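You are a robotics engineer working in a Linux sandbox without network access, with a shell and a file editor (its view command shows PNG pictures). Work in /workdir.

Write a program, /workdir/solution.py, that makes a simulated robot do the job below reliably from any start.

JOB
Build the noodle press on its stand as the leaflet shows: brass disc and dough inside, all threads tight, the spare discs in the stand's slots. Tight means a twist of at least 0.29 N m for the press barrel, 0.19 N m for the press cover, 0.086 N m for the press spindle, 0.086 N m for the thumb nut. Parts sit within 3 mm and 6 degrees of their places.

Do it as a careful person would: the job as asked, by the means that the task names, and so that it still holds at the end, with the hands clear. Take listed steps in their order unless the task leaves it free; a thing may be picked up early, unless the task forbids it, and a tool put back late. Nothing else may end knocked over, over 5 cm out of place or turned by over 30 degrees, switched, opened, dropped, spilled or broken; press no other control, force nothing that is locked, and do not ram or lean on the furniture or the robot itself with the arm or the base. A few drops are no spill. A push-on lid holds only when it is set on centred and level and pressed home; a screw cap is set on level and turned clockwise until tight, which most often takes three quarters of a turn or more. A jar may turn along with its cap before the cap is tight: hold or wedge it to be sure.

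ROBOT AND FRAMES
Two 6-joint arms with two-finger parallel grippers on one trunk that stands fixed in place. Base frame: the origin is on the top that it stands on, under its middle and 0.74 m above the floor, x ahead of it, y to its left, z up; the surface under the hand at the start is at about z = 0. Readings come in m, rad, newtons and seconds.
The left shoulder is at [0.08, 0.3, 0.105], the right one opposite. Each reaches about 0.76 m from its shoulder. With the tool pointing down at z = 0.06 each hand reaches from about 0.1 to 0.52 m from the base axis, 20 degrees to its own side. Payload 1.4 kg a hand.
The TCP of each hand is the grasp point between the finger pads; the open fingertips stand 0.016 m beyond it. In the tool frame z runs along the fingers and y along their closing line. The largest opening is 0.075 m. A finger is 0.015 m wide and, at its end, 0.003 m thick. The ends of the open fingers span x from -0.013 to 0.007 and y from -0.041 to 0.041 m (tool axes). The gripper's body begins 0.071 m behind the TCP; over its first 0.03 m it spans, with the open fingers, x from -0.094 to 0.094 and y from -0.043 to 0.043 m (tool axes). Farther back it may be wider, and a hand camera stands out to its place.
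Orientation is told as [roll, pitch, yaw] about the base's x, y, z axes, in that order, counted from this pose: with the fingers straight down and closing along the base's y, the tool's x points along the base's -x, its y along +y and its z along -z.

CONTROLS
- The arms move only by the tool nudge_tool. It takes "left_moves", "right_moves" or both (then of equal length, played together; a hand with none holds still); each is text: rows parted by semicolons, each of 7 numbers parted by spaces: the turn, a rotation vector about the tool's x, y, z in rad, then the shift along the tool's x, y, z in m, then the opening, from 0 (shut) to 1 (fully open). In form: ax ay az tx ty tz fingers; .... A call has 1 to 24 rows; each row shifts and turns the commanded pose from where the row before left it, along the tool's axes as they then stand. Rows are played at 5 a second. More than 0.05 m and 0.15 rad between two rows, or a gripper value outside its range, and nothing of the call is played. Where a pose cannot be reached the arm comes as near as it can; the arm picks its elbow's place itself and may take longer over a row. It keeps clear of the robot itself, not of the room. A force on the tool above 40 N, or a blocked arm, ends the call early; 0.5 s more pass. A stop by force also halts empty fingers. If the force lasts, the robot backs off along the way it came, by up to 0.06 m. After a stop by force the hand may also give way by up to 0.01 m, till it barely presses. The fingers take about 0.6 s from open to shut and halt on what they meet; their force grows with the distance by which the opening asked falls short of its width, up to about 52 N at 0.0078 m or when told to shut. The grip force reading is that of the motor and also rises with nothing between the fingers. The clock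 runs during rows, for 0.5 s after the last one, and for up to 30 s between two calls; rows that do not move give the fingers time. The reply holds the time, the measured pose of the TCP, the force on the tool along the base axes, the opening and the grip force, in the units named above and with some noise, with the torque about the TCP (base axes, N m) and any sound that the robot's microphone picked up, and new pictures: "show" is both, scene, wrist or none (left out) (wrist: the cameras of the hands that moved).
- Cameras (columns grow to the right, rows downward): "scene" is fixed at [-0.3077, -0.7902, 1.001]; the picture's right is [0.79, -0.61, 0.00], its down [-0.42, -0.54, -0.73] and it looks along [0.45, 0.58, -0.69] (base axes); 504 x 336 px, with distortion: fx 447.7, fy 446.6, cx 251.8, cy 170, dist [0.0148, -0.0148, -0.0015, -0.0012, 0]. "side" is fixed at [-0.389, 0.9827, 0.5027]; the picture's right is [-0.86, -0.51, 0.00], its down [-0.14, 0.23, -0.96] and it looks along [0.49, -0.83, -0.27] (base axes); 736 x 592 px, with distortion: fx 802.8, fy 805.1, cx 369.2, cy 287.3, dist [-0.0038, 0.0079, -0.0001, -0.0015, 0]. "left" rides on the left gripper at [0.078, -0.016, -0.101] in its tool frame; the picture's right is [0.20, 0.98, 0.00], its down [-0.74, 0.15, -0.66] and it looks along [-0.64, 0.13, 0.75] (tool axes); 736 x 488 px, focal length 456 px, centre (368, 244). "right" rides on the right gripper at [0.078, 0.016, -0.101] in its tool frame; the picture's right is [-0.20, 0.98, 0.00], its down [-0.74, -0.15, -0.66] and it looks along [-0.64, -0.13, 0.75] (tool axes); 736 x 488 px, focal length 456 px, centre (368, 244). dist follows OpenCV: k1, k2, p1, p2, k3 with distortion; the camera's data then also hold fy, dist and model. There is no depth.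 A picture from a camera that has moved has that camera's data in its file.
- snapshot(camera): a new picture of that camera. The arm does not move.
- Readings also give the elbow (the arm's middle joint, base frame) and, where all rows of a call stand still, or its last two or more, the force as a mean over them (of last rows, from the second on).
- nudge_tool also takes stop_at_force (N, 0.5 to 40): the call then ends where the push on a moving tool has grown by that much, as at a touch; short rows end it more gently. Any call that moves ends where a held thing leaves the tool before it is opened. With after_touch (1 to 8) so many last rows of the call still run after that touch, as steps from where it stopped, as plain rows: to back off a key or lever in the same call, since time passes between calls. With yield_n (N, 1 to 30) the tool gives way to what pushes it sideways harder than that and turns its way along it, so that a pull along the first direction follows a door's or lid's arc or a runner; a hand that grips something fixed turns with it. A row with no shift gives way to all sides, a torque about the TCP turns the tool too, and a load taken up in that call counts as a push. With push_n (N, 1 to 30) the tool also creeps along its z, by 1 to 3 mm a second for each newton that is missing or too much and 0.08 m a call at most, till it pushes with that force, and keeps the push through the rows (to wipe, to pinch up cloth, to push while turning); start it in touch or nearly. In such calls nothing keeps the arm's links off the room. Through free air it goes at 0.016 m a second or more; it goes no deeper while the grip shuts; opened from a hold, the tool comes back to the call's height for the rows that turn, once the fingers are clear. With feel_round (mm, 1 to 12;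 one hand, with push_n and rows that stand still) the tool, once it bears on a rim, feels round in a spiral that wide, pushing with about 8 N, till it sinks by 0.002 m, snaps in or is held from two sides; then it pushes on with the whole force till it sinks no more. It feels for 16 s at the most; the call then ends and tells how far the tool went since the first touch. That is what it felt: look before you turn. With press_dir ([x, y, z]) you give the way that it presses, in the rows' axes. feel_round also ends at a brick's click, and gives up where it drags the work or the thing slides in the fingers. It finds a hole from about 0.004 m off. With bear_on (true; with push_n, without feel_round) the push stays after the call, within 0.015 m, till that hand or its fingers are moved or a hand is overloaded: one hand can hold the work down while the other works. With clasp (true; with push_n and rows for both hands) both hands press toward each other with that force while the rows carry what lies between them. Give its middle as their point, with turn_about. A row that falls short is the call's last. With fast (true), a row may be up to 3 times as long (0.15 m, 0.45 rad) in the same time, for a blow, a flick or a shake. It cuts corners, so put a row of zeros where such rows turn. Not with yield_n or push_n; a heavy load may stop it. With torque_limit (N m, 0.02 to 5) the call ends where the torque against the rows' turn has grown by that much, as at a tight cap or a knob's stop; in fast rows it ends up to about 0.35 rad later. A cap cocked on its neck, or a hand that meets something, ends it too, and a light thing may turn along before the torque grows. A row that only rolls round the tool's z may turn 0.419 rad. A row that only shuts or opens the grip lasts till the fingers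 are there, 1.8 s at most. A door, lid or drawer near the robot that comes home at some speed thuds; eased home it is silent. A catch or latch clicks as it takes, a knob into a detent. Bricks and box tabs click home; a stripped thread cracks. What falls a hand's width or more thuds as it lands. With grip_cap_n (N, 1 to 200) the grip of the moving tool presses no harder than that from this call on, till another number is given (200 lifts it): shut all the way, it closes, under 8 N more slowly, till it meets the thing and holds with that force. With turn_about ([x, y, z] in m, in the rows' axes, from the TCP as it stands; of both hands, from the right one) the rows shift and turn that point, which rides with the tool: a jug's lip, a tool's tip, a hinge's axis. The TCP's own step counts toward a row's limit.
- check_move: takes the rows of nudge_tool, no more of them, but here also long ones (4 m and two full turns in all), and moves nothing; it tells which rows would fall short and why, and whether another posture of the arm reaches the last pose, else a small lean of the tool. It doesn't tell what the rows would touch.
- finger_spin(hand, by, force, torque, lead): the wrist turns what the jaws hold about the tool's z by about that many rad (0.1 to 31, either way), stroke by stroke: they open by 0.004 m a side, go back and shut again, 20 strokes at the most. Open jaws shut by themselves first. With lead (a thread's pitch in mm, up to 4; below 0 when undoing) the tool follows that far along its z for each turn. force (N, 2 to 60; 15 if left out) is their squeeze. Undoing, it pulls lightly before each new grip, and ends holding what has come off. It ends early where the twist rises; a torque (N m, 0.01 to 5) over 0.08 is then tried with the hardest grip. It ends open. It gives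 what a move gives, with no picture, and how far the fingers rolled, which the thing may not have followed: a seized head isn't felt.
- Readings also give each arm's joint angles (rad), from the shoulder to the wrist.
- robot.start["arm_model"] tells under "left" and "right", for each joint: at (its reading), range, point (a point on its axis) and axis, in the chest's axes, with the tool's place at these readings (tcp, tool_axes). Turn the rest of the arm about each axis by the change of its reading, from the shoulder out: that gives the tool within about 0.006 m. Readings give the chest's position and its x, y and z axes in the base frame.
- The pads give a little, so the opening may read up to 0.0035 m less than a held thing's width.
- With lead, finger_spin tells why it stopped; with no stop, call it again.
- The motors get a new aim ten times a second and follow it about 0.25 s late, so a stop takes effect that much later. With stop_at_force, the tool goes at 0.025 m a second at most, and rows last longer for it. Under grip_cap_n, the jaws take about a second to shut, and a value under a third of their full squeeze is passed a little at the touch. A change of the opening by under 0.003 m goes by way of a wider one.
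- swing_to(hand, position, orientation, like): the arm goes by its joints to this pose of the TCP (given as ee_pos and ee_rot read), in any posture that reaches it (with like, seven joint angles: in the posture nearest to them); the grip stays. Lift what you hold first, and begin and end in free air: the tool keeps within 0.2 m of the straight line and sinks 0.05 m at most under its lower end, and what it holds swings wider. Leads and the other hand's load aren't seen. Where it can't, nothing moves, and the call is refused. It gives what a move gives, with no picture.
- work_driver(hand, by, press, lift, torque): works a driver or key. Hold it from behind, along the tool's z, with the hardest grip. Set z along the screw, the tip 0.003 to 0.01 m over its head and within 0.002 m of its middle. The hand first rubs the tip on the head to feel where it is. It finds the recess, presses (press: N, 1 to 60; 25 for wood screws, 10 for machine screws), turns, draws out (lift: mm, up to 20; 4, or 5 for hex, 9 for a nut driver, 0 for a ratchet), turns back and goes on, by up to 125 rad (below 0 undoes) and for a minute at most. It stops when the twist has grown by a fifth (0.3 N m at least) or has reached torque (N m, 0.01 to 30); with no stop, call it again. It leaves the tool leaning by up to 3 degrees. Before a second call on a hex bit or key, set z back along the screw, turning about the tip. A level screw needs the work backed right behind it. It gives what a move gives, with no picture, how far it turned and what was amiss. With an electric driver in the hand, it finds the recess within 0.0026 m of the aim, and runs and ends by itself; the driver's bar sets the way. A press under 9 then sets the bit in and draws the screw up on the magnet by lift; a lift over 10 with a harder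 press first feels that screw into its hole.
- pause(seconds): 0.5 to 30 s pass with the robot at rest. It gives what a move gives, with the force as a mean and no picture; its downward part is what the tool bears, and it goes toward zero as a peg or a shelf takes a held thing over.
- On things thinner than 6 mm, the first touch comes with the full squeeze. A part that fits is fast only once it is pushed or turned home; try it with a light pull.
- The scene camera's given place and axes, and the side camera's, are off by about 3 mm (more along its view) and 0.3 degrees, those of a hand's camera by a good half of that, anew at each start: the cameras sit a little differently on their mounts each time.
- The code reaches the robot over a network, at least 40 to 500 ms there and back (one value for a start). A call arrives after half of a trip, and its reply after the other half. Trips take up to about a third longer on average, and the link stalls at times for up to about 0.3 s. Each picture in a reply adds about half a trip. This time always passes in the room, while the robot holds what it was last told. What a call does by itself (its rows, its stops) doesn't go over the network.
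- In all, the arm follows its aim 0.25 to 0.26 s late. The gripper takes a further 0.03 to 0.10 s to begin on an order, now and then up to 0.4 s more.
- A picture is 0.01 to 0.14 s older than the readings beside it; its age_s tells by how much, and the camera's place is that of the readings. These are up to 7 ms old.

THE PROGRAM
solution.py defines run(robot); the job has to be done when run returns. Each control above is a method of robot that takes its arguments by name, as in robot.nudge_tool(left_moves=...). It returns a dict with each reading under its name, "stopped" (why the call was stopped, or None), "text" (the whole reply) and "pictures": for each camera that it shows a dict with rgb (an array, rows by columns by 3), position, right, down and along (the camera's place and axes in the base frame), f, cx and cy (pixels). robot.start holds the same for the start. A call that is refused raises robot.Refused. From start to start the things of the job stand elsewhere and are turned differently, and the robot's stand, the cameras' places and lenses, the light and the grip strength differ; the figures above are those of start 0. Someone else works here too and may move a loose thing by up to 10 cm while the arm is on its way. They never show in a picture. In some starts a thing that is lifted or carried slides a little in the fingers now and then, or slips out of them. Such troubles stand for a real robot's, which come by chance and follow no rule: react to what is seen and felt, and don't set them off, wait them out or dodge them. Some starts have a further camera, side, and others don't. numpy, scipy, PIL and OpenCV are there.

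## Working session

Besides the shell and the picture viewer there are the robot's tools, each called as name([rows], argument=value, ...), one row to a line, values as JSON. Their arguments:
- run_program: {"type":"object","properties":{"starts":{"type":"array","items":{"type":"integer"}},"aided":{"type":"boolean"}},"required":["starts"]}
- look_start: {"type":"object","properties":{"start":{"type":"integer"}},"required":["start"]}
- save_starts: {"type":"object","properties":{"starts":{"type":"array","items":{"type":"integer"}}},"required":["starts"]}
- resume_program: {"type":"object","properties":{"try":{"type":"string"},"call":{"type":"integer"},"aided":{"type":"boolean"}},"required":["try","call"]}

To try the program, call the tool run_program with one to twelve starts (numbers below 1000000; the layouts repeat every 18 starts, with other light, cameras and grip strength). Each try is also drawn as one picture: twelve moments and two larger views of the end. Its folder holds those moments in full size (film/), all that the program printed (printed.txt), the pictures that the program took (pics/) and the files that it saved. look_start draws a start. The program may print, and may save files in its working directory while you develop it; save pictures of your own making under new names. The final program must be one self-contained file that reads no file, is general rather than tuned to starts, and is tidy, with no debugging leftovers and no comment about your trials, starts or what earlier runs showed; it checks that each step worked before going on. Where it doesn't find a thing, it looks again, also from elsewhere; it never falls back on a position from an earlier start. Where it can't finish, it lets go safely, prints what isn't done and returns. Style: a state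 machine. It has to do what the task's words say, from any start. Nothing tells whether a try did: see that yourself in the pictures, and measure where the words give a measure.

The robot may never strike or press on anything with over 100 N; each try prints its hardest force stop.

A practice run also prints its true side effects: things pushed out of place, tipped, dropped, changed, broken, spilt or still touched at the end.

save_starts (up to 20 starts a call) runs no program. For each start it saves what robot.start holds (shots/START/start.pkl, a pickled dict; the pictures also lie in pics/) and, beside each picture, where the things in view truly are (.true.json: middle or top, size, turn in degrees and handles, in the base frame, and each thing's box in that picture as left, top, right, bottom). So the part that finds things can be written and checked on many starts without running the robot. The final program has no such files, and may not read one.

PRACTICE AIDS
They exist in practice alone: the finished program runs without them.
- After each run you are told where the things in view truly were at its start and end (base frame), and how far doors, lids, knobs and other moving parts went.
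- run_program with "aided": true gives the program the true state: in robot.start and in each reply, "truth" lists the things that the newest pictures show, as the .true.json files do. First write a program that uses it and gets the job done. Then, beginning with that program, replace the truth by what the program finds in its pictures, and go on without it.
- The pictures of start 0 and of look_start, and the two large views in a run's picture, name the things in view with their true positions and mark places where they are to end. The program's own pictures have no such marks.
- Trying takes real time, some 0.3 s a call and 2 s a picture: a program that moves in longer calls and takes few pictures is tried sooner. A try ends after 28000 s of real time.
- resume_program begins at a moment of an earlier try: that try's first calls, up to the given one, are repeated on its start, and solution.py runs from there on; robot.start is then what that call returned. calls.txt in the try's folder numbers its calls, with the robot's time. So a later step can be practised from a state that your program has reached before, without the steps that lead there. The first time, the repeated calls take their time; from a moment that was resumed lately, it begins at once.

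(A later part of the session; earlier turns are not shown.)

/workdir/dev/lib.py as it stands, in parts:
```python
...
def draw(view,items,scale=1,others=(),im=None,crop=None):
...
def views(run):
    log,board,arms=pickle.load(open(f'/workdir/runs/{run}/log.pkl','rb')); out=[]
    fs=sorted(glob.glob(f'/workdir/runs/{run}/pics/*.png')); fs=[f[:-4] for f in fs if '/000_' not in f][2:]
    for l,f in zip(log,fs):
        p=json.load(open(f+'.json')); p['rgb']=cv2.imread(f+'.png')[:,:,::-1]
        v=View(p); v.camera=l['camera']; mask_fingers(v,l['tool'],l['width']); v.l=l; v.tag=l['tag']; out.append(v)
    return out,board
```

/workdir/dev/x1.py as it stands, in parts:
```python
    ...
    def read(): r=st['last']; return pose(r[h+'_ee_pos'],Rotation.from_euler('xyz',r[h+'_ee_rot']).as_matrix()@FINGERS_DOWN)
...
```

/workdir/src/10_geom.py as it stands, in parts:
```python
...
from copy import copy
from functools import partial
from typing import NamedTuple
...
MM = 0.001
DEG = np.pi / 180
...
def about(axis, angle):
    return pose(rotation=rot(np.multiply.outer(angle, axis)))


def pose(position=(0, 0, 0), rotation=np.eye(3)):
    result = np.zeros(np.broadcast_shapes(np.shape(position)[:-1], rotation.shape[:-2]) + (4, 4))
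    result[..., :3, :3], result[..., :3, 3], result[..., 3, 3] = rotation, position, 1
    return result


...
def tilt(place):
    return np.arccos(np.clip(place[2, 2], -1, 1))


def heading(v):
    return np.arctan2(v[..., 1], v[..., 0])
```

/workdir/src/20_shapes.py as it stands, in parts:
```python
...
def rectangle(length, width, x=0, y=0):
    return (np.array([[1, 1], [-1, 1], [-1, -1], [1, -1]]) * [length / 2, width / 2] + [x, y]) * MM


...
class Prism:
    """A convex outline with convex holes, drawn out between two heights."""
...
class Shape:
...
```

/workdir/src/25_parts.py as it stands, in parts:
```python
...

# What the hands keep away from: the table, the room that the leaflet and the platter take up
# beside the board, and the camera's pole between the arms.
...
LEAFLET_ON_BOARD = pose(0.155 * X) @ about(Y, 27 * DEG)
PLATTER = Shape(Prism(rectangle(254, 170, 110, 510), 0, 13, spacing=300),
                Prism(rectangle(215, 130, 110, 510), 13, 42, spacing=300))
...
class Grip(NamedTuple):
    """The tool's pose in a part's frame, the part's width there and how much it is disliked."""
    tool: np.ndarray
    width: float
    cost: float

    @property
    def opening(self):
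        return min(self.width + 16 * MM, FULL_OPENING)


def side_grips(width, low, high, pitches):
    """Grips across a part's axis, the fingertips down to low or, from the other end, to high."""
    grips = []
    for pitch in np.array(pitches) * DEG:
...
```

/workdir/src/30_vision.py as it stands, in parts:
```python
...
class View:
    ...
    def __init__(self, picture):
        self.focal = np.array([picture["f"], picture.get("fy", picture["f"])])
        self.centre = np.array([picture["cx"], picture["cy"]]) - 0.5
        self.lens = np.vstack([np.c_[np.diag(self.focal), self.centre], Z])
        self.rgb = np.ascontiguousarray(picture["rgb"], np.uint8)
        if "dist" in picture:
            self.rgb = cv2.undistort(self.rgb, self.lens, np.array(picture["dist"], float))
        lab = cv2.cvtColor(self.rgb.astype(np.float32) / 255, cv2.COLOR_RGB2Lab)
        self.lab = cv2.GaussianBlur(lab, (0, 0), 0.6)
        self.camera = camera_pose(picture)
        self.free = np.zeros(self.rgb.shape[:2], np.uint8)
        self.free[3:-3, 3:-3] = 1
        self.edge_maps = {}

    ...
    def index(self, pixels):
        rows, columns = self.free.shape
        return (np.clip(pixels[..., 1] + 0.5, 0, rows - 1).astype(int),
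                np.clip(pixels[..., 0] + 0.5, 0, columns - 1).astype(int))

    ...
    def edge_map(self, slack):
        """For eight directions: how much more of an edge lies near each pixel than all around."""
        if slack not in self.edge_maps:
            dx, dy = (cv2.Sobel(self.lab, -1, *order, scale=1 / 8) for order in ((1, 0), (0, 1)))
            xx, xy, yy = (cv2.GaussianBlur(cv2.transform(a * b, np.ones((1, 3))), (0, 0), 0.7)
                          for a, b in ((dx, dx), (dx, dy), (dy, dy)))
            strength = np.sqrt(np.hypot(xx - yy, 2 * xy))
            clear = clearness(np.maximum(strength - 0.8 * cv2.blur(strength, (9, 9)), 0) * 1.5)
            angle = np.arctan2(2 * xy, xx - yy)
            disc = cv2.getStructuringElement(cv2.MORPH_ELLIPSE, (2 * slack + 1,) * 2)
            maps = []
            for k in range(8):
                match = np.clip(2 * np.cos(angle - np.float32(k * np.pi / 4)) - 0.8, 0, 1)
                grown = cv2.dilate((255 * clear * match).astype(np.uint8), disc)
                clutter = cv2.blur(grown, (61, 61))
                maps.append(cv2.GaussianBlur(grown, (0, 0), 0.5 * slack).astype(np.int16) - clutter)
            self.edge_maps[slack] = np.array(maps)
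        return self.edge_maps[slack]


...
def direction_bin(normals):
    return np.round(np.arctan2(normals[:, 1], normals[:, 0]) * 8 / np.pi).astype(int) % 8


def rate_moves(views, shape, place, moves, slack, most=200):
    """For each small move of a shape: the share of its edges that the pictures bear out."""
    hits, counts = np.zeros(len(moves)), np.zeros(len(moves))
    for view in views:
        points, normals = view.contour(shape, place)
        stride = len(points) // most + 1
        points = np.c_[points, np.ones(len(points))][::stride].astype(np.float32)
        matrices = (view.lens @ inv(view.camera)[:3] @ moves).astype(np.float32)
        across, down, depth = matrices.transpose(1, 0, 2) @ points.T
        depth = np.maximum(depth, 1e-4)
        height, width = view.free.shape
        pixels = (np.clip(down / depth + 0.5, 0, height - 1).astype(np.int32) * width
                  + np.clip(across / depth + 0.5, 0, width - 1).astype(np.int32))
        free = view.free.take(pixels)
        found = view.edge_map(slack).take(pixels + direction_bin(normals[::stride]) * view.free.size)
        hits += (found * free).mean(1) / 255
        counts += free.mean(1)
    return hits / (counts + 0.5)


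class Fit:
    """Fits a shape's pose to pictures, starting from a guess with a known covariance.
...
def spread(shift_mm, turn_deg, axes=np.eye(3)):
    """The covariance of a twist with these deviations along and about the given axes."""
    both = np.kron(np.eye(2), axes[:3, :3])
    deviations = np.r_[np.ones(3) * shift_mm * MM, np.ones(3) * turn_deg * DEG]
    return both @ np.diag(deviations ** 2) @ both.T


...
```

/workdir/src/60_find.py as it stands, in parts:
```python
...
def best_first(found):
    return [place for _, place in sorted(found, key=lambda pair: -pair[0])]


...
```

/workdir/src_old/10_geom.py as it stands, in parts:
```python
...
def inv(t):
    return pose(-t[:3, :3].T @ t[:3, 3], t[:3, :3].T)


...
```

```bash
cd /workdir && cp -r src src_old3 && python3 - <<'EOF'
def sub(p,old,new,cnt=1):
    s=open(p).read(); assert old in s,(p,old); open(p,'w').write(s.replace(old,new,cnt))
def between(p,a,b,new):
    s=open(p).read(); i=s.index(a); j=s.index(b,i) if b else len(s); open(p,'w').write(s[:i]+new+s[j:])
sub('src/10_geom.py','from functools import partial','from functools import lru_cache, partial')
p='src/30_vision.py'
sub(p,'''        lab = cv2.cvtColor(self.rgb.astype(np.float32) / 255, cv2.COLOR_RGB2Lab)
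        self.lab = cv2.GaussianBlur(lab, (0, 0), 0.6)
''','')
sub(p,'''    @property
    def eye(self):''','''    @property
    @lru_cache(6)
    def lab(self):
        lab = cv2.cvtColor(self.rgb.astype(np.float32) / 255, cv2.COLOR_RGB2Lab)
        return cv2.GaussianBlur(lab, (0, 0), 0.6)

    @property
    def eye(self):''')
sub(p,'''"""For eight directions: how much more of an edge lies near each pixel than all around."""''',
'''"""For eight directions and every other pixel: how much more of an edge lies near it than
        all around, in percent."""''')
sub(p,'''(255 * clear * match)''','(100 * clear * match)')
sub(p,'''                maps.append(cv2.GaussianBlur(grown, (0, 0), 0.5 * slack).astype(np.int16) - clutter)
            self.edge_maps[slack] = np.array(maps)''','''                maps.append(cv2.GaussianBlur(grown, (0, 0), 0.5 * slack).astype(np.int16) - clutter)
            self.edge_maps[slack] = np.array(maps)[:, ::2, ::2].astype(np.int8)''')
between(p,"        height, width = view.free.shape\n        pixels","        counts += free",'''        free = view.free[::2, ::2]
        height, width = free.shape
        pixels = (np.clip(down / depth / 2 + 0.5, 0, height - 1).astype(np.int32) * width
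                  + np.clip(across / depth / 2 + 0.5, 0, width - 1).astype(np.int32))
        found = view.edge_map(slack).take(pixels + direction_bin(normals[::stride]) * free.size)
        free = free.take(pixels).astype(np.int8)
        hits += (found * free).mean(1) / 100
''')
p='src/25_parts.py'
between(p,"# What the hands keep away from","PLATTER = ",'''# What the hands keep away from: the table, the leaflet that leans behind the board, the room that
# the platter takes up beside the board, and the camera's pole between the arms.
TABLE = Shape(Prism(rectangle(3000, 3000), -100, 0, spacing=3000))
LEAFLET = Shape(Prism(rectangle(2, 420, 1), 0, 297, spacing=8))
LEAFLET_ROOM = Shape(Prism(rectangle(100, 430, 46), -20, 300, spacing=600))
LEAFLET_LEAN = about(Y, 27 * DEG)
''')
open('/tmp/ed.py','w').write('''def sub(p,old,new,cnt=1):
    s=open(p).read(); assert old in s,(p,old); open(p,'w').write(s.replace(old,new,cnt))
def between(p,a,b,new):
    s=open(p).read(); i=s.index(a); j=s.index(b,i) if b else len(s); open(p,'w').write(s[:i]+new+s[j:])
''')
open('src/60_find.py','a').write('''def find_leaflet(views, board):
    """The leaflet's pose behind the board, and how well the pictures show it."""
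    shifts = [[x * MM, y * MM, 0] for x in range(-30, 31, 3) for y in range(-160, 161, 4)]
    moves, found = board @ pose(shifts) @ inv(board), []
    for turn in about(Z, np.arange(-9, 10, 1.5) * DEG):
        place = board @ pose([0.17, 0.03, 0]) @ turn @ LEAFLET_LEAN
        rates = rate_moves(views, LEAFLET, place, moves, 4)
        found.append((rates.max(), moves[rates.argmax()] @ place))
    return best_first(found)[0], max(rate for rate, _ in found)


''')
EOF
cp /tmp/ed.py dev/ed.py; cat dev/t5.py; cat > dev/t6.py <<'EOF'
from lib import *
import time,resource
ims=[]
for run in sorted(glob.glob('/workdir/runs/018_*')):
    run=run.split('/')[-1]; V,board=views(run); t=time.time()
    pl,rate=find_leaflet(V,board); rel=inv(board)@pl
    f=Fit(V,LEAFLET,pl,spread(5,2),(8,5,3)); r2=inv(board)@f.place
    print(run,int(run.split('start')[1])%18,'%.2f'%rate,rel[:3,3]/MM,heading(rel[:3,1])/DEG-90,'fit',r2[:3,3]/MM,'%.1f %.2f'%(tilt(r2)/DEG,f.score),'%.1f'%(time.time()-t))
    c=pl@pose(0.1*Z)
    for k in (2,14): ims.append(cv2.resize(draw(V[k],[(LEAFLET,pl)],1.5),(368,244),interpolation=cv2.INTER_AREA))
print(resource.getrusage(0).ru_maxrss/1e3)
cv2.imwrite('/workdir/v/a.png',np.vstack([np.hstack(ims[i:i+4]) for i in range(0,16,4)]))
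EOF
cd dev; python3 t6.py
```

```text
from lib import *
import time,tools_truth
os.chdir('/workdir')
for d in sorted(glob.glob('shots/*'))+sorted(glob.glob('runs/018*')):
    s=int(d.split('start')[-1].split('/')[-1]); V=[]
    for c in('scene','side'):
        for f in glob.glob(f'{d}/pics/000_{c}.png'):
            p=json.load(open(f[:-4]+'.json')); p['rgb']=cv2.imread(f)[:,:,::-1]; V.append(View(p))
    b=np.array({t['name']:t for t in tools_truth.truth(s%18)}[BRASS]['centre'])*[1,1,0]-[.01,.165,0]; t=time.time()
    print(s,*['%s %.2f'%((twist_between(pose(b),p)/U)[[0,1,5]].round(1),r) for p,r in [find_board(V[:k+1]) for k in range(len(V))]],'%.1fs'%(time.time()-t))
018_start108 0 0.33 [167.  18.   0.] 1.5 fit [161.84  18.75   5.61] 29.9 0.69 3.1
018_start110 2 0.31 [164.  38.   0.] 3.0 fit [157.76  40.23   4.99] 29.5 0.61 2.8
018_start111 3 0.32 [170. -14.   0.] -3.0 fit [165.4  -15.4    5.32] 29.4 0.68 3.2
018_start112 4 0.32 [170. -18.   0.] 0.0 fit [166.14 -18.58   5.47] 29.6 0.71 2.7
018_start113 5 0.29 [158.  26.   0.] 1.5 fit [153.15  28.19   5.13] 30.1 0.62 2.8
018_start114 6 0.29 [167.  86.   0.] 3.0 fit [159.5   83.16   5.36] 31.0 0.55 2.6
018_start115 7 0.32 [173.  -6.   0.] -3.0 fit [166.85  -3.53   5.51] 30.2 0.73 2.5
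018_start116 8 0.32 [155.  14.   0.] 0.0 fit [150.44  13.55   5.29] 30.6 0.61 2.8
018_start117 9 0.33 [167. -54.   0.] 0.0 fit [161.05 -51.46   5.67] 30.3 0.73 2.8
018_start120 12 0.35 [164.  -2.   0.] 1.5 fit [159.52  -2.79   5.61] 29.9 0.71 2.6
018_start123 15 0.34 [161.  78.   0.] 0.0 fit [156.27  78.6    5.04] 29.4 0.66 2.4
018_start125 17 0.31 [152. -78.   0.] 1.5 fit [145.95 -77.78   5.17] 30.6 0.67 2.6
273.188
```

View /workdir/v/a.png

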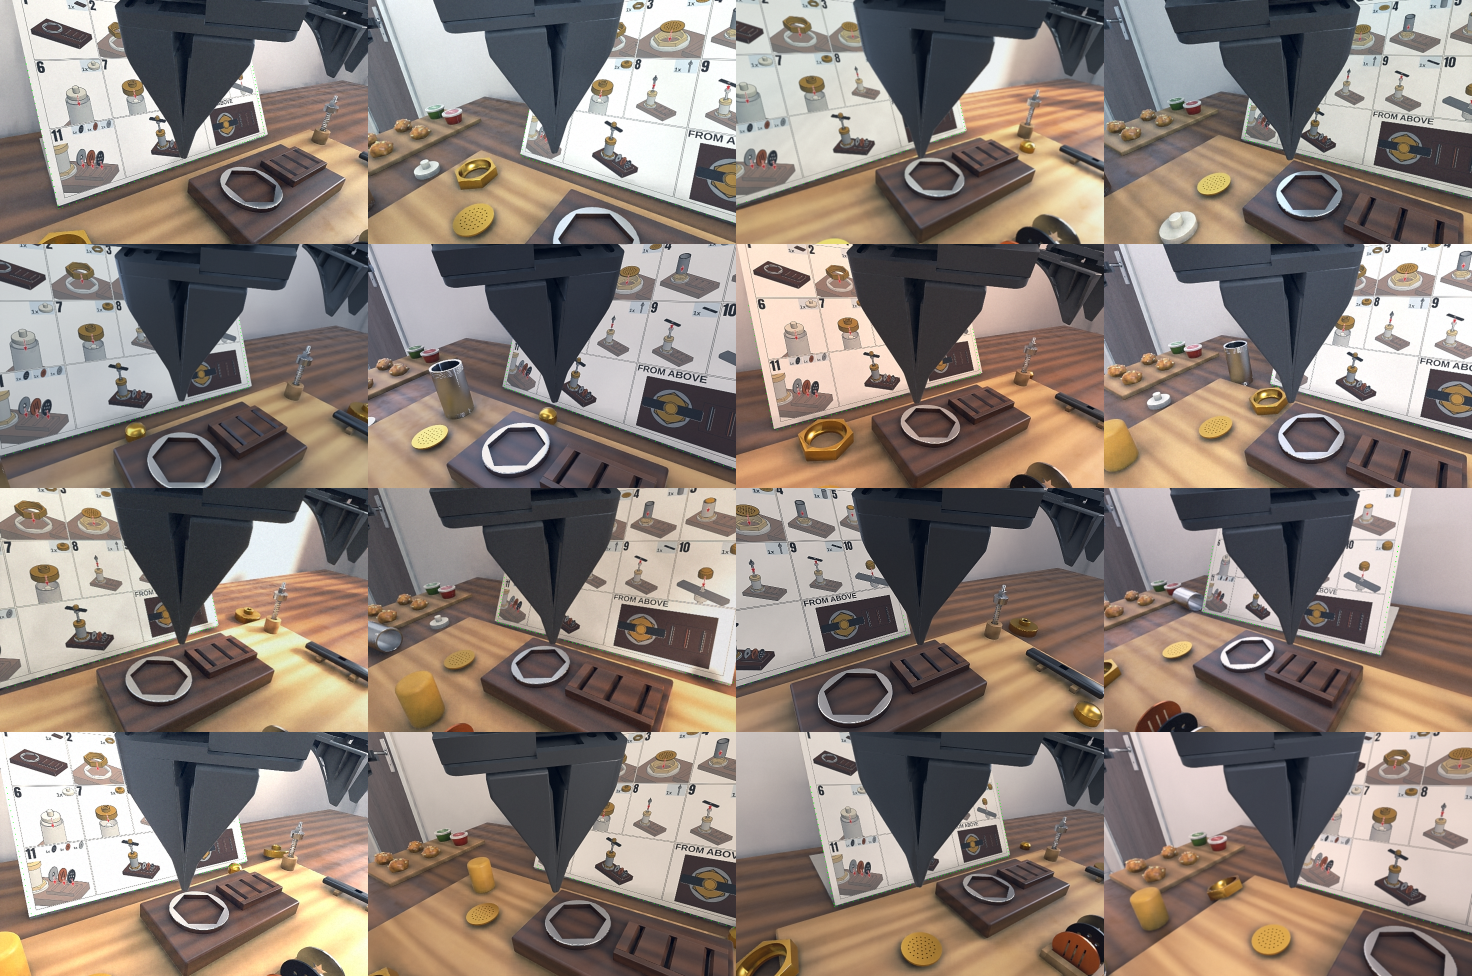

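```bash
cd /workdir && wc -l src/*.py dev/harness.py && cat mk.sh && cat src/10_geom.py src/20_shapes.py src/25_parts.py
```

```text
   85 src/10_geom.py
  162 src/20_shapes.py
  118 src/25_parts.py
  210 src/30_vision.py
   36 src/35_fingers.py
  122 src/40_kin.py
   77 src/45_room.py
  191 src/50_arm.py
  135 src/55_hand.py
  106 src/60_find.py
  135 src/65_eyes.py
  178 src/68_plan.py
  291 src/70_job.py
    3 src/90_run.py
   90 dev/harness.py
 1939 total
#!/bin/bash
# mk.sh experiment.py [state.pkl]
cd /workdir
cat src/[1-8]*.py dev/harness.py > solution.py
if [ -n "$2" ]; then python3 -c "
import base64,zlib,sys
print('STATE=%r'%base64.b64encode(open('$2','rb').read()).decode())" >> solution.py; fi
for f in $1; do cat dev/$f.py >> solution.py; done
python3 -m py_compile solution.py
from contextlib import suppress
from copy import copy
from functools import lru_cache, partial
from typing import NamedTuple

import cv2
import numpy as np
from numpy.linalg import inv, norm
from scipy.spatial.transform import Rotation

MM = 0.001
DEG = np.pi / 180
X, Y, Z = np.eye(3)
SIDE = {"left": 1, "right": -1}


# ---------------------------------------------------------------------------------------------
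# Poses (4 x 4 matrices) and twists (a shift and a turn about a pivot)
# ---------------------------------------------------------------------------------------------

def unit(v):
    return v / np.maximum(norm(v, axis=-1, keepdims=True), 1e-12)


def rot(vector):
    vector = np.array(vector, float)
    return Rotation.from_rotvec(vector.reshape(-1, 3)).as_matrix().reshape(vector.shape + (3,))


def rotvec(matrix):
    return Rotation.from_matrix(matrix[:3, :3]).as_rotvec()


def about(axis, angle):
    return pose(rotation=rot(np.multiply.outer(angle, axis)))


def pose(position=(0, 0, 0), rotation=np.eye(3)):
    result = np.zeros(np.broadcast_shapes(np.shape(position)[:-1], rotation.shape[:-2]) + (4, 4))
    result[..., :3, :3], result[..., :3, 3], result[..., 3, 3] = rotation, position, 1
    return result


def apply(t, points):
    shift = t[..., None, :3, 3] if np.ndim(points) > 1 else t[..., :3, 3]
    return points @ t[..., :3, :3].swapaxes(-1, -2) + shift


def shifted(t, shift):
    return pose(shift) @ t


def turn_about(pivot, vector):
    r = rot(vector)
    return pose(pivot - r @ pivot, r)


def twisted(t, twist, pivot):
    return pose(twist[..., :3]) @ turn_about(pivot, twist[..., 3:]) @ t


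def twist_between(a, b, pivot=None):
    pivot = a[:3, 3] if pivot is None else pivot
    step = b @ inv(a)
    return np.r_[apply(step, pivot) - pivot, rotvec(step)]


def turn_onto(a, b):
    """The shortest turn that takes direction a to direction b."""
    axis = np.cross(a, b)
    return unit(axis) * np.arctan2(norm(axis), a @ b)


def wrap(angle, period=2 * np.pi):
    return (angle + period / 2) % period - period / 2


def tilt(place):
    return np.arccos(np.clip(place[2, 2], -1, 1))


def heading(v):
    return np.arctan2(v[..., 1], v[..., 0])


# ---------------------------------------------------------------------------------------------
# Shapes: everything is a stack of upright prisms, given in millimetres
# ---------------------------------------------------------------------------------------------

ROUND = 12  # an outline with so many corners stands for a circle


def circle(diameter, x=0, y=0, corners=40):
    angles = np.arange(corners) * 2 * np.pi / corners
    return (np.c_[np.cos(angles), np.sin(angles)] * diameter / 2 + [x, y]) * MM


def hexagon(flats, x=0, y=0):
    return circle(flats / np.cos(30 * DEG), x, y, 6)


def rectangle(length, width, x=0, y=0):
    return (np.array([[1, 1], [-1, 1], [-1, -1], [1, -1]]) * [length / 2, width / 2] + [x, y]) * MM


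def side_normals(outline):
    along = unit(np.roll(outline, -1, 0) - outline)
    return np.c_[along[:, 1], -along[:, 0]]


def distance_beside(outline, points):
    if len(outline) >= ROUND:
        centre = outline.mean(0)
        return norm(points[..., :2] - centre, axis=-1) - norm(outline[0] - centre)
    normals = side_normals(outline)
    return (points[..., :2] @ normals.T - (normals * outline).sum(1)).max(-1)


def span_inside(outline, grow, points, rays):
    """Where along each ray it enters and leaves a convex outline."""
    normals = side_normals(outline)
    room = (normals * outline).sum(1) + grow - points[:, :2] @ normals.T
    speed = rays[:, :2] @ normals.T + 1e-12
    cut = room / speed
    return np.where(speed < 0, cut, -np.inf).max(1), np.where(speed > 0, cut, np.inf).min(1)


class Prism:
    """A convex outline with convex holes, drawn out between two heights."""

    def __init__(self, outline, low, high, holes=(), bevel=0.0, spacing=2.0, rims=(True, True)):
        self.outline, self.holes = outline, holes
        self.low, self.high, self.bevel = low * MM, high * MM, bevel * MM
        self.spacing, self.rims = spacing * MM, rims
        self.corners = np.array([[*corner, z] for z in (self.low, self.high) for corner in outline])

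    def edges(self):
        """Rows of point, tangent, the two face normals, bevel and sharpness along all edges."""
        rows = []

        def add(a, b, face, other, bevel, sharp):
            count = max(1, round(norm(b - a) / self.spacing))
            for part in (np.arange(count) + 0.5) / count:
                rows.append([*(a + part * (b - a)), *unit(b - a), *face, *other, bevel, sharp])

        for outline, way in [(self.outline, 1)] + [(hole, -1) for hole in self.holes]:
            faces = np.c_[way * side_normals(outline), np.zeros(len(outline))]
            bevel = self.bevel if way > 0 else 0
            for i, (a, b) in enumerate(zip(outline, np.roll(outline, -1, 0))):
                for z, face, drawn in zip((self.low, self.high), (-Z, Z), self.rims):
                    if drawn:
                        add(np.r_[a, z], np.r_[b, z], face, faces[i], bevel, bevel < 5 * MM)
                if way > 0:
                    sharp = len(outline) < ROUND
                    add(np.r_[a, self.low + bevel], np.r_[a, self.high - bevel],
                        faces[i - 1], faces[i], bevel * sharp, sharp)
        return np.array(rows)

    def hides(self, points, eye):
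        slack = 0.3 * self.bevel + 0.25 * MM
        rays = eye - points
        heights = np.array([[self.low + slack], [self.high - slack]])
        cuts = (heights - points[:, 2]) / (rays[:, 2] + 1e-12)
        enter, leave = span_inside(self.outline, -slack, points, rays)
        enter = np.maximum(np.maximum(enter, cuts.min(0)), 0)
        leave = np.minimum(np.minimum(leave, cuts.max(0)), 1)
        hidden = enter < leave
        for hole in self.holes:
            first, last = span_inside(hole, slack, points, rays)
            hidden &= (first > enter) | (last < leave)
        return hidden

    def distance(self, points):
        """About how far the points lie outside of it."""
        beside = distance_beside(self.outline, points)
        for hole in self.holes:
            beside = np.maximum(beside, -distance_beside(hole, points))
        over = np.maximum(self.low - points[..., 2], points[..., 2] - self.high)
        return np.where((beside > 0) & (over > 0), np.hypot(beside, over), np.maximum(beside, over))


class Shape:
    def __init__(self, *prisms):
        self.prisms = prisms
        self.rows = np.vstack([prism.edges() for prism in prisms])

    def hides(self, points, eye):
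        return np.any([prism.hides(points, eye) for prism in self.prisms], 0)

    def distance(self, points):
        return np.min([prism.distance(points) for prism in self.prisms], 0)

    def contour(self, eye):
        """Points and tangents of the edges that an eye sees, all in the shape's own frame."""
        rays = eye - self.rows[:, :3]
        one, two = (rays * self.rows[:, 6:9]).sum(1) > 0, (rays * self.rows[:, 9:12]).sum(1) > 0
        shown = (one != two) | (one & (self.rows[:, 13] > 0))
        rows, rays, border = self.rows[shown], rays[shown], (one != two)[shown]
        outward = unit(rows[:, 6:9] + rows[:, 9:12])
        grazing = unit(np.cross(rows[:, 3:6], rays))
        grazing *= np.sign((grazing * outward).sum(1))[:, None]
        bulge = np.where(border[:, None], grazing, outward) - np.sqrt(2) * outward
        points = rows[:, :3] + rows[:, 12:13] * bulge
        seen = ~self.hides(points, eye)
        return points[seen], rows[seen, 3:6]


class Group:
    """Several shapes, each at its place, that count as one."""

    def __init__(self, members):
        self.members = members

    def contour(self, eye):
        found = []
        for index, (shape, place) in enumerate(self.members):
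            points, tangents = shape.contour(apply(inv(place), eye))
            points, tangents = apply(place, points), tangents @ place[:3, :3].T
            seen = ~hidden(points, eye, self.members[:index] + self.members[index + 1:])
            found.append((points[seen], tangents[seen]))
        return [np.vstack(column) for column in zip(*found)]


def hidden(points, eye, things):
    """Which points lie behind any of these pairs of a shape and its place."""
    behind = np.zeros(len(points), bool)
    for shape, place in things:
        back = inv(place)
        behind[~behind] = shape.hides(apply(back, points[~behind]), apply(back, eye))
    return behind


class Wires:
    """Edges that are always in sight."""

    def __init__(self, lines):
        points, tangents = [], []
        for a, b in lines:
            count = int(norm(b - a) / MM) + 2
            points += [a + (b - a) * (i + 0.5) / count for i in range(count)]
            tangents += [unit(b - a)] * count
        self.points, self.tangents = np.array(points), np.array(tangents)

    def contour(self, eye):
        return self.points, self.tangents


# ---------------------------------------------------------------------------------------------
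# The things of the job
# ---------------------------------------------------------------------------------------------

RING, BRASS, BARREL, DOUGH = "six-sided ring", "brass disc", "press barrel", "dough roll"
PISTON, COVER, SPINDLE = "piston", "press cover", "press spindle"
HANDLE, NUT = "cross handle", "thumb nut"
STEEL, COPPER, BLACK = SPARES = "steel disc", "copper disc", "black disc"

# The board with its rack and the spindle's holder. Its frame lies on the table under its middle.
# The stand is loose on it; its frame lies on the floor of its socket.
BOARD = Shape(
    Prism(rectangle(259.6, 599.4), 1.5, 11.7, bevel=2, spacing=6),
    Prism(rectangle(53.7, 88.6, -89.8, 0), 12, 23.1, spacing=4),
    Prism(circle(27.6, 85, -255), 12, 40, [circle(12.9, 85, -255, 20)], spacing=4))
SLOT_Y = {STEEL: -67, COPPER: -97, BLACK: -127}
STAND = Shape(
    Prism(rectangle(110.2, 205.5, 0, -45), -24.6, 0, bevel=4.4, spacing=4),
    Prism(circle(76.25), 0, 6.4, [hexagon(57.35)], spacing=3),
    Prism(rectangle(53.7, 88, 0, -97), 0, 10.7,
          [rectangle(41, 7.2, 0, y) for y in SLOT_Y.values()], spacing=4))
STAND_ON_BOARD = pose([0.04, 0.025, 0.038])
ON_EDGE = about(X, np.pi / 2) @ pose(-MM * Z)
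LAID_OUT = {BRASS: pose([0.01, 0.165, 0.02]), SPINDLE: pose([0.085, -0.255, 0.012]),
            HANDLE: pose([-0.045, -0.255, 0.02]),
            **{name: pose([-0.089, y, 0.035]) @ ON_EDGE
               for name, y in ((STEEL, -0.03), (BLACK, 0), (COPPER, 0.03))}}

# What the hands keep away from: the table, the leaflet that leans behind the board, the room that
# the platter takes up beside the board, and the camera's pole between the arms.
TABLE = Shape(Prism(rectangle(3000, 3000), -100, 0, spacing=3000))
LEAFLET = Shape(Prism(rectangle(2, 420, 1), 0, 297, spacing=8))
LEAFLET_ROOM = Shape(Prism(rectangle(100, 430, 46), -20, 300, spacing=600))
LEAFLET_LEAN = about(Y, 27 * DEG)
PLATTER = Shape(Prism(rectangle(254, 170, 110, 510), 0, 13, spacing=300),
                Prism(rectangle(215, 130, 110, 510), 13, 42, spacing=300))
POLE = Shape(Prism(circle(110), 0, 45, spacing=500), Prism(circle(70), 45, 250, spacing=500))

PAD = np.array([0, 0, 10]) * MM  # the point between the finger pads that takes a part's axis
FULL_OPENING = 0.075


class Grip(NamedTuple):
    """The tool's pose in a part's frame, the part's width there and how much it is disliked."""
    tool: np.ndarray
    width: float
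    cost: float

    @property
    def opening(self):
        return min(self.width + 16 * MM, FULL_OPENING)


def side_grips(width, low, high, pitches):
    """Grips across a part's axis, the fingertips down to low or, from the other end, to high."""
    grips = []
    for pitch in np.array(pitches) * DEG:
        beyond = 6 * abs(np.cos(pitch)) + 7 * abs(np.sin(pitch))
        height = low + beyond if np.cos(pitch) >= 0 else high - beyond
        tool = pose(height * MM * Z) @ about(Y, np.pi - pitch) @ pose(-PAD)
        grips.append(Grip(tool, width * MM, 0.6 * abs(np.sin(pitch - 0.1))))
    return grips


class Kind:
    """A part's shape, the grips on it, its squeeze in N and the turns that leave it the same.

    A soft part is only pinched to a given width, at which it has another shape.
    """

    def __init__(self, shape, grips, squeeze, turns=24, reversible=False, pinch=0.0, pinched=None):
        self.shape, self.grips, self.squeeze = shape, grips, squeeze
        self.pinch, self.pinched = pinch, pinched or shape
        self.middle = max(prism.high for prism in shape.prisms) / 2 * Z
        self.symmetries = about(Z, np.arange(turns) * 2 * np.pi / turns)
        if reversible:
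            over = turn_about(self.middle, np.pi * X)
            self.symmetries = np.concatenate([self.symmetries, self.symmetries @ over])
        self.tools = np.array([self.symmetries @ grip.tool for grip in grips])
        rows, chosen = shape.rows, [0]
        points = rows[:, :3] - rows[:, 12:13] * rows[:, 9:12] * np.abs(rows[:, 8:9])
        for _ in range(29):
            chosen.append(norm(points[:, None] - points[chosen], axis=2).min(1).argmax())
        self.corners = points[chosen]


SLANTS = [-60, -45, -30, -20, -10, 0, 8, 15, 22, 30, 37, 45, 52, 60]
OVERTURNED = [120, 135, 150, 165, 180, 195, 210, 225, 240]
DISC = Shape(Prism(circle(46.2), 0, 2))
FACE_GRIP = Grip(pose([0, 0.011, 0.001]) @ about(X, np.pi / 2) @ pose(-PAD), 2 * MM, 0.0)
SQUARE = Prism(rectangle(8.4, 8.4), 83, 93, spacing=1)
KINDS = {
    RING: Kind(Shape(Prism(hexagon(55.8), 0, 16, [circle(48)]),
                     Prism(circle(51), 0, 3.5, [circle(37.9)])),
               side_grips(56, 7.5, 14, SLANTS[1:-2] + OVERTURNED), 30, turns=6),
    BRASS: Kind(DISC, side_grips(46, -1.5, 0, [0, 5, 10, 15]), 15, reversible=True),
    BARREL: Kind(Shape(Prism(circle(46.5), 0, 85, [circle(42)])),
                 side_grips(47, 58, 0, SLANTS + [68, -68]), 45, reversible=True),
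    DOUGH: Kind(Shape(Prism(circle(38), 0, 56, bevel=6)),
                side_grips(38, 36, 0, SLANTS + [68]), 4, reversible=True, pinch=33 * MM,
                pinched=Shape(Prism(circle(1) * [39.2, 33.5], 0, 56, bevel=6))),
    PISTON: Kind(Shape(Prism(circle(39.1), 1.5, 11.5), Prism(circle(12.4), 11.5, 24)),
                 side_grips(12, 13.5, 0, SLANTS) + side_grips(39, 2, 11, OVERTURNED), 20),
    COVER: Kind(Shape(Prism(circle(56), 0, 16, bevel=0.6),
                      Prism(circle(21.1), 16, 25.7, [circle(12)], bevel=0.5, spacing=1)),
                side_grips(56, 3, 14, SLANTS + OVERTURNED), 40),
    SPINDLE: Kind(Shape(Prism(circle(9.7), 0, 71), Prism(circle(24.3), 71, 83, spacing=1), SQUARE,
                        Prism(circle(6.1, corners=16), 93, 103, bevel=1, spacing=1)),
                  side_grips(24, 68, 0, SLANTS), 40),
    HANDLE: Kind(Shape(Prism(rectangle(109.8, 20.1), 0, 10.1, [rectangle(10.2, 10.2)], bevel=3.8)),
                 side_grips(20, 1, 0, SLANTS), 30, turns=2, reversible=True),
    NUT: Kind(Shape(Prism(circle(26), 0, 12, [circle(7.5, corners=24)], bevel=0.5, spacing=1),
                    Prism(circle(25), 1.2, 19.3, bevel=9, rims=(False, True))),
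              side_grips(26, 2, 14, SLANTS + OVERTURNED), 30),
    **{name: Kind(DISC, [FACE_GRIP], 15, reversible=True) for name in SPARES}}
LOOSE = (BARREL, RING, COVER, DOUGH, PISTON, NUT)
```

```bash
cd /workdir && cat src/30_vision.py src/35_fingers.py
```

```text
# ---------------------------------------------------------------------------------------------
# Vision: shapes are fitted to the edges in pictures
# ---------------------------------------------------------------------------------------------

def camera_pose(picture):
    axes = np.c_[picture["right"], picture["down"], picture["along"]]
    return pose(picture["position"], Rotation.from_matrix(axes).as_matrix())


class View:
    """One picture with its camera's pose and a mask of the pixels that show the room."""

    def __init__(self, picture):
        self.focal = np.array([picture["f"], picture.get("fy", picture["f"])])
        self.centre = np.array([picture["cx"], picture["cy"]]) - 0.5
        self.lens = np.vstack([np.c_[np.diag(self.focal), self.centre], Z])
        self.rgb = np.ascontiguousarray(picture["rgb"], np.uint8)
        if "dist" in picture:
            self.rgb = cv2.undistort(self.rgb, self.lens, np.array(picture["dist"], float))
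        self.camera = camera_pose(picture)
        self.free = np.zeros(self.rgb.shape[:2], np.uint8)
        self.free[3:-3, 3:-3] = 1
        self.edge_maps = {}

    @property
    @lru_cache(6)
    def lab(self):
        lab = cv2.cvtColor(self.rgb.astype(np.float32) / 255, cv2.COLOR_RGB2Lab)
        return cv2.GaussianBlur(lab, (0, 0), 0.6)

    @property
    def eye(self):
        return self.camera[:3, 3]

    def project(self, points):
        local = (points - self.eye) @ self.camera[:3, :3]
        return local[..., :2] / np.maximum(local[..., 2:], 1e-4) * self.focal + self.centre

    def rays(self, pixels):
        flat = (pixels - self.centre) / self.focal
        return np.concatenate([flat, np.ones_like(flat[..., :1])], -1) @ self.camera[:3, :3].T

    def index(self, pixels):
        rows, columns = self.free.shape
        return (np.clip(pixels[..., 1] + 0.5, 0, rows - 1).astype(int),
                np.clip(pixels[..., 0] + 0.5, 0, columns - 1).astype(int))

    def outline(self, points):
        """A mask of the pixels that a convex body with these corners covers."""
        mask = np.zeros_like(self.free)
        if ((points - self.eye) @ self.camera[:3, 2]).min() > 0.01:
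            hull = cv2.convexHull(np.round(self.project(points)).astype(np.int32))
            cv2.fillConvexPoly(mask, hull, 1)
        return mask

    def without(self, things):
        """The same view with the pixels of these things masked."""
        view = copy(self)
        view.free = self.free.copy()
        for shape, place in things:
            for prism in shape.prisms:
                view.free[self.outline(apply(place, prism.corners)) > 0] = 0
        view.free = cv2.erode(view.free, np.ones((7, 7), np.uint8))
        return view

    def sees(self, points, others=()):
        seen = self.free[self.index(self.project(points))] > 0
        seen[seen] = ~hidden(points[seen], self.eye, others)
        return seen

    def contour(self, shape, place):
        """The shape's edge points that face the camera, with their normals in the picture."""
        points, tangents = shape.contour(apply(inv(place), self.eye))
        points, tangents = apply(place, points), tangents @ place[:3, :3].T
        along = unit(self.project(points + 1e-4 * tangents) - self.project(points))
        return points, np.c_[-along[:, 1], along[:, 0]]

    def edges_near(self, pixels, normals, reach):
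        """Offsets along each normal at which the picture has an edge, and how clear each is."""
        steps = np.arange(-reach - 4, reach + 5)
        tangents = np.c_[normals[:, 1], -normals[:, 0]]
        profile = 0
        for side in (-2, -1, 0, 1, 2):
            grid = (pixels + side * tangents)[:, None] + steps[:, None] * normals[:, None]
            profile += cv2.remap(self.lab, grid.astype(np.float32), None, cv2.INTER_LINEAR,
                                 borderMode=cv2.BORDER_REPLICATE) / 5
        slope = norm(profile[:, 2:] - profile[:, :-2], axis=2) / 2
        before, middle, after = slope[:, 2:-4], slope[:, 3:-3], slope[:, 4:-2]
        rise = np.maximum(middle - np.minimum(slope[:, :-6], slope[:, 6:]), 0)
        peak = (middle >= before) & (middle > after)
        fine = (after - before) / np.maximum(2 * (2 * middle - before - after), 1e-6)
        offsets = steps[4:-4] + np.clip(fine, -0.5, 0.5)
        free = self.free[self.index(pixels[:, None] + offsets[..., None] * normals[:, None])]
        return offsets, peak * free * clearness(rise)

    def edge_map(self, slack):
        """For eight directions and every other pixel: how much more of an edge lies near it than
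        all around, in percent."""
        if slack not in self.edge_maps:
            dx, dy = (cv2.Sobel(self.lab, -1, *order, scale=1 / 8) for order in ((1, 0), (0, 1)))
            xx, xy, yy = (cv2.GaussianBlur(cv2.transform(a * b, np.ones((1, 3))), (0, 0), 0.7)
                          for a, b in ((dx, dx), (dx, dy), (dy, dy)))
            strength = np.sqrt(np.hypot(xx - yy, 2 * xy))
            clear = clearness(np.maximum(strength - 0.8 * cv2.blur(strength, (9, 9)), 0) * 1.5)
            angle = np.arctan2(2 * xy, xx - yy)
            disc = cv2.getStructuringElement(cv2.MORPH_ELLIPSE, (2 * slack + 1,) * 2)
            maps = []
            for k in range(8):
                match = np.clip(2 * np.cos(angle - np.float32(k * np.pi / 4)) - 0.8, 0, 1)
                grown = cv2.dilate((100 * clear * match).astype(np.uint8), disc)
                clutter = cv2.blur(grown, (61, 61))
                maps.append(cv2.GaussianBlur(grown, (0, 0), 0.5 * slack).astype(np.int16) - clutter)
            self.edge_maps[slack] = np.array(maps)[:, ::2, ::2].astype(np.int8)
        return self.edge_maps[slack]


def clearness(rise):
    return rise ** 2 / (rise ** 2 + 1.5 * rise + 1.5)


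def direction_bin(normals):
    return np.round(np.arctan2(normals[:, 1], normals[:, 0]) * 8 / np.pi).astype(int) % 8


def rate_moves(views, shape, place, moves, slack, most=200):
    """For each small move of a shape: the share of its edges that the pictures bear out."""
    hits, counts = np.zeros(len(moves)), np.zeros(len(moves))
    for view in views:
        points, normals = view.contour(shape, place)
        stride = len(points) // most + 1
        points = np.c_[points, np.ones(len(points))][::stride].astype(np.float32)
        matrices = (view.lens @ inv(view.camera)[:3] @ moves).astype(np.float32)
        across, down, depth = matrices.transpose(1, 0, 2) @ points.T
        depth = np.maximum(depth, 1e-4)
        free = view.free[::2, ::2]
        height, width = free.shape
        pixels = (np.clip(down / depth / 2 + 0.5, 0, height - 1).astype(np.int32) * width
                  + np.clip(across / depth / 2 + 0.5, 0, width - 1).astype(np.int32))
        found = view.edge_map(slack).take(pixels + direction_bin(normals[::stride]) * free.size)
        free = free.take(pixels).astype(np.int8)
        hits += (found * free).mean(1) / 100
        counts += free.mean(1)
    return hits / (counts + 0.5)


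class Fit:
    """Fits a shape's pose to pictures, starting from a guess with a known covariance.

    place is the result, information what the pictures tell of it (for twists about the pivot),
    score the share of its edges that were found, and count how many were looked for.
    """

    def __init__(self, views, shape, guess, covariance, reaches=(6, 3), others=(), pivot=None,
                 start=None):
        self.pivot = guess[:3, 3] if pivot is None else pivot
        self.place = guess if start is None else start
        self.information, self.score, self.count = np.zeros((6, 6)), 0.0, 0
        prior = inv(covariance)
        for reach in reaches:
            found = [self.sample(view, shape, reach, others) for view in views]
            found = [sample for sample in found if sample]
            if not found:
                self.score, self.count = 0.0, 0
                return
            slopes, offsets, weights = (np.vstack(column) for column in zip(*found))
            gone, step = twist_between(guess, self.place, self.pivot), np.zeros(6)
            for spread in np.geomspace(reach / 2, max(0.7, reach / 5), 8):
                misses = offsets - (slopes @ step)[:, None]
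                likely = weights * np.exp(-0.5 * (misses / spread) ** 2)
                share = likely / (likely.sum(1, keepdims=True) + 0.25) / (1.5 * spread) ** 2
                self.information = (slopes.T * share.sum(1)) @ slopes
                pull = slopes.T @ (share * offsets).sum(1) - prior @ gone
                step = np.linalg.solve(self.information + prior, pull)
            self.place = twisted(self.place, step, self.pivot)
            self.score, self.count = likely.max(1).mean(), len(slopes)

    @property
    def merit(self):
        return self.score * self.count / (self.count + 20)

    def sample(self, view, shape, reach, others):
        points, normals = view.contour(shape, self.place)
        seen = view.sees(points, others)
        if not seen.any():
            return None
        points, normals = points[seen], normals[seen]
        pixels = view.project(points)
        push = np.stack([((view.project(points + 1e-5 * axis) - pixels) * normals).sum(1) / 1e-5
                         for axis in (X, Y, Z)], 1)
        slopes = np.c_[push, np.cross(points - self.pivot, push)]
        return (slopes, *view.edges_near(pixels, normals, reach))


def spread(shift_mm, turn_deg, axes=np.eye(3)):
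    """The covariance of a twist with these deviations along and about the given axes."""
    both = np.kron(np.eye(2), axes[:3, :3])
    deviations = np.r_[np.ones(3) * shift_mm * MM, np.ones(3) * turn_deg * DEG]
    return both @ np.diag(deviations ** 2) @ both.T


def search(views, shape, guess, covariance, pivot, others=(), slack=5, count=3000):
    """Like a Fit, for a guess that may be too far off: it starts from the best of many moves."""
    twists = np.random.default_rng(0).multivariate_normal(np.zeros(6), covariance, count)
    moves = twisted(np.eye(4), twists, pivot)
    best = np.argsort(-rate_moves(views, shape, guess, moves, slack))[:4]
    fits = [Fit(views, shape, guess, 3 * covariance, (2 * slack + 2, slack + 2, 4, 2), others,
                pivot, start) for start in (guess, *(moves[best] @ guess))]
    return max(fits, key=lambda fit: fit.merit)


# The outline of the finger nearer to the hand's camera and of the farther one, shut, in the tool
# frame: tip, knee and bulge of the back, then tip, corner and root of the pad.
FINGER_OUTLINES = MM * np.array([
    [[7.04, 2.23, 14.04], [7.62, 6.79, -13.49], [8.01, 24.1, -55.55],
     [4.13, -0.04, 16.37], [-10.25, -0.11, 13.91], [-39.06, 1.07, -25.82]],
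    [[5.73, 3.15, 14.09], [6.44, 6.98, -11.67], [8.58, 22.58, -56.13],
     [3.99, 0.0, 15.84], [-7.51, 0.2, 15.85], [-40.52, 0.58, -27.14]]])
FINGER_PIECES = [MM * np.array(corners) for corners in (
    [[7, 0, 16], [7, 2.5, 16], [-8, 0, 16], [7.5, 7, -13], [7.5, 0, -13], [-30, 0, -13]],
    [[7.5, 7, -13], [7.5, 0, -13], [-30, 0, -13], [8.5, 24, -56], [8.5, 24, -64], [8.5, 1, -64],
     [-60, 1, -55], [-20, 24, -66]])]


def finger_points(points, way, opening):
    return (points + [0, opening / 2, 0]) * [1, way, 1]


def finger_wires(hand, opening):
    lines = []
    for outline, way in zip(FINGER_OUTLINES, (-SIDE[hand], SIDE[hand])):
        corners = finger_points(outline, way, opening)
        lines += [(corners[i], corners[i + 1]) for i in (0, 1, 3, 4)]
    return Wires(lines)


def mask_fingers(view, tool, opening):
    covered = np.zeros_like(view.free)
    for way in (1, -1):
        for piece in FINGER_PIECES:
            pixels = view.project(apply(tool, finger_points(piece, way, opening)))
            cv2.fillConvexPoly(covered, cv2.convexHull(np.round(pixels).astype(np.int32)), 1)
    rail = view.project(apply(tool, [[0.007, -0.04, -0.06], [0.007, 0.04, -0.06]]))
    covered[int(rail[:, 1].min()):] = 1
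    view.free[cv2.dilate(covered, np.ones((7, 7), np.uint8)) > 0] = 0
```

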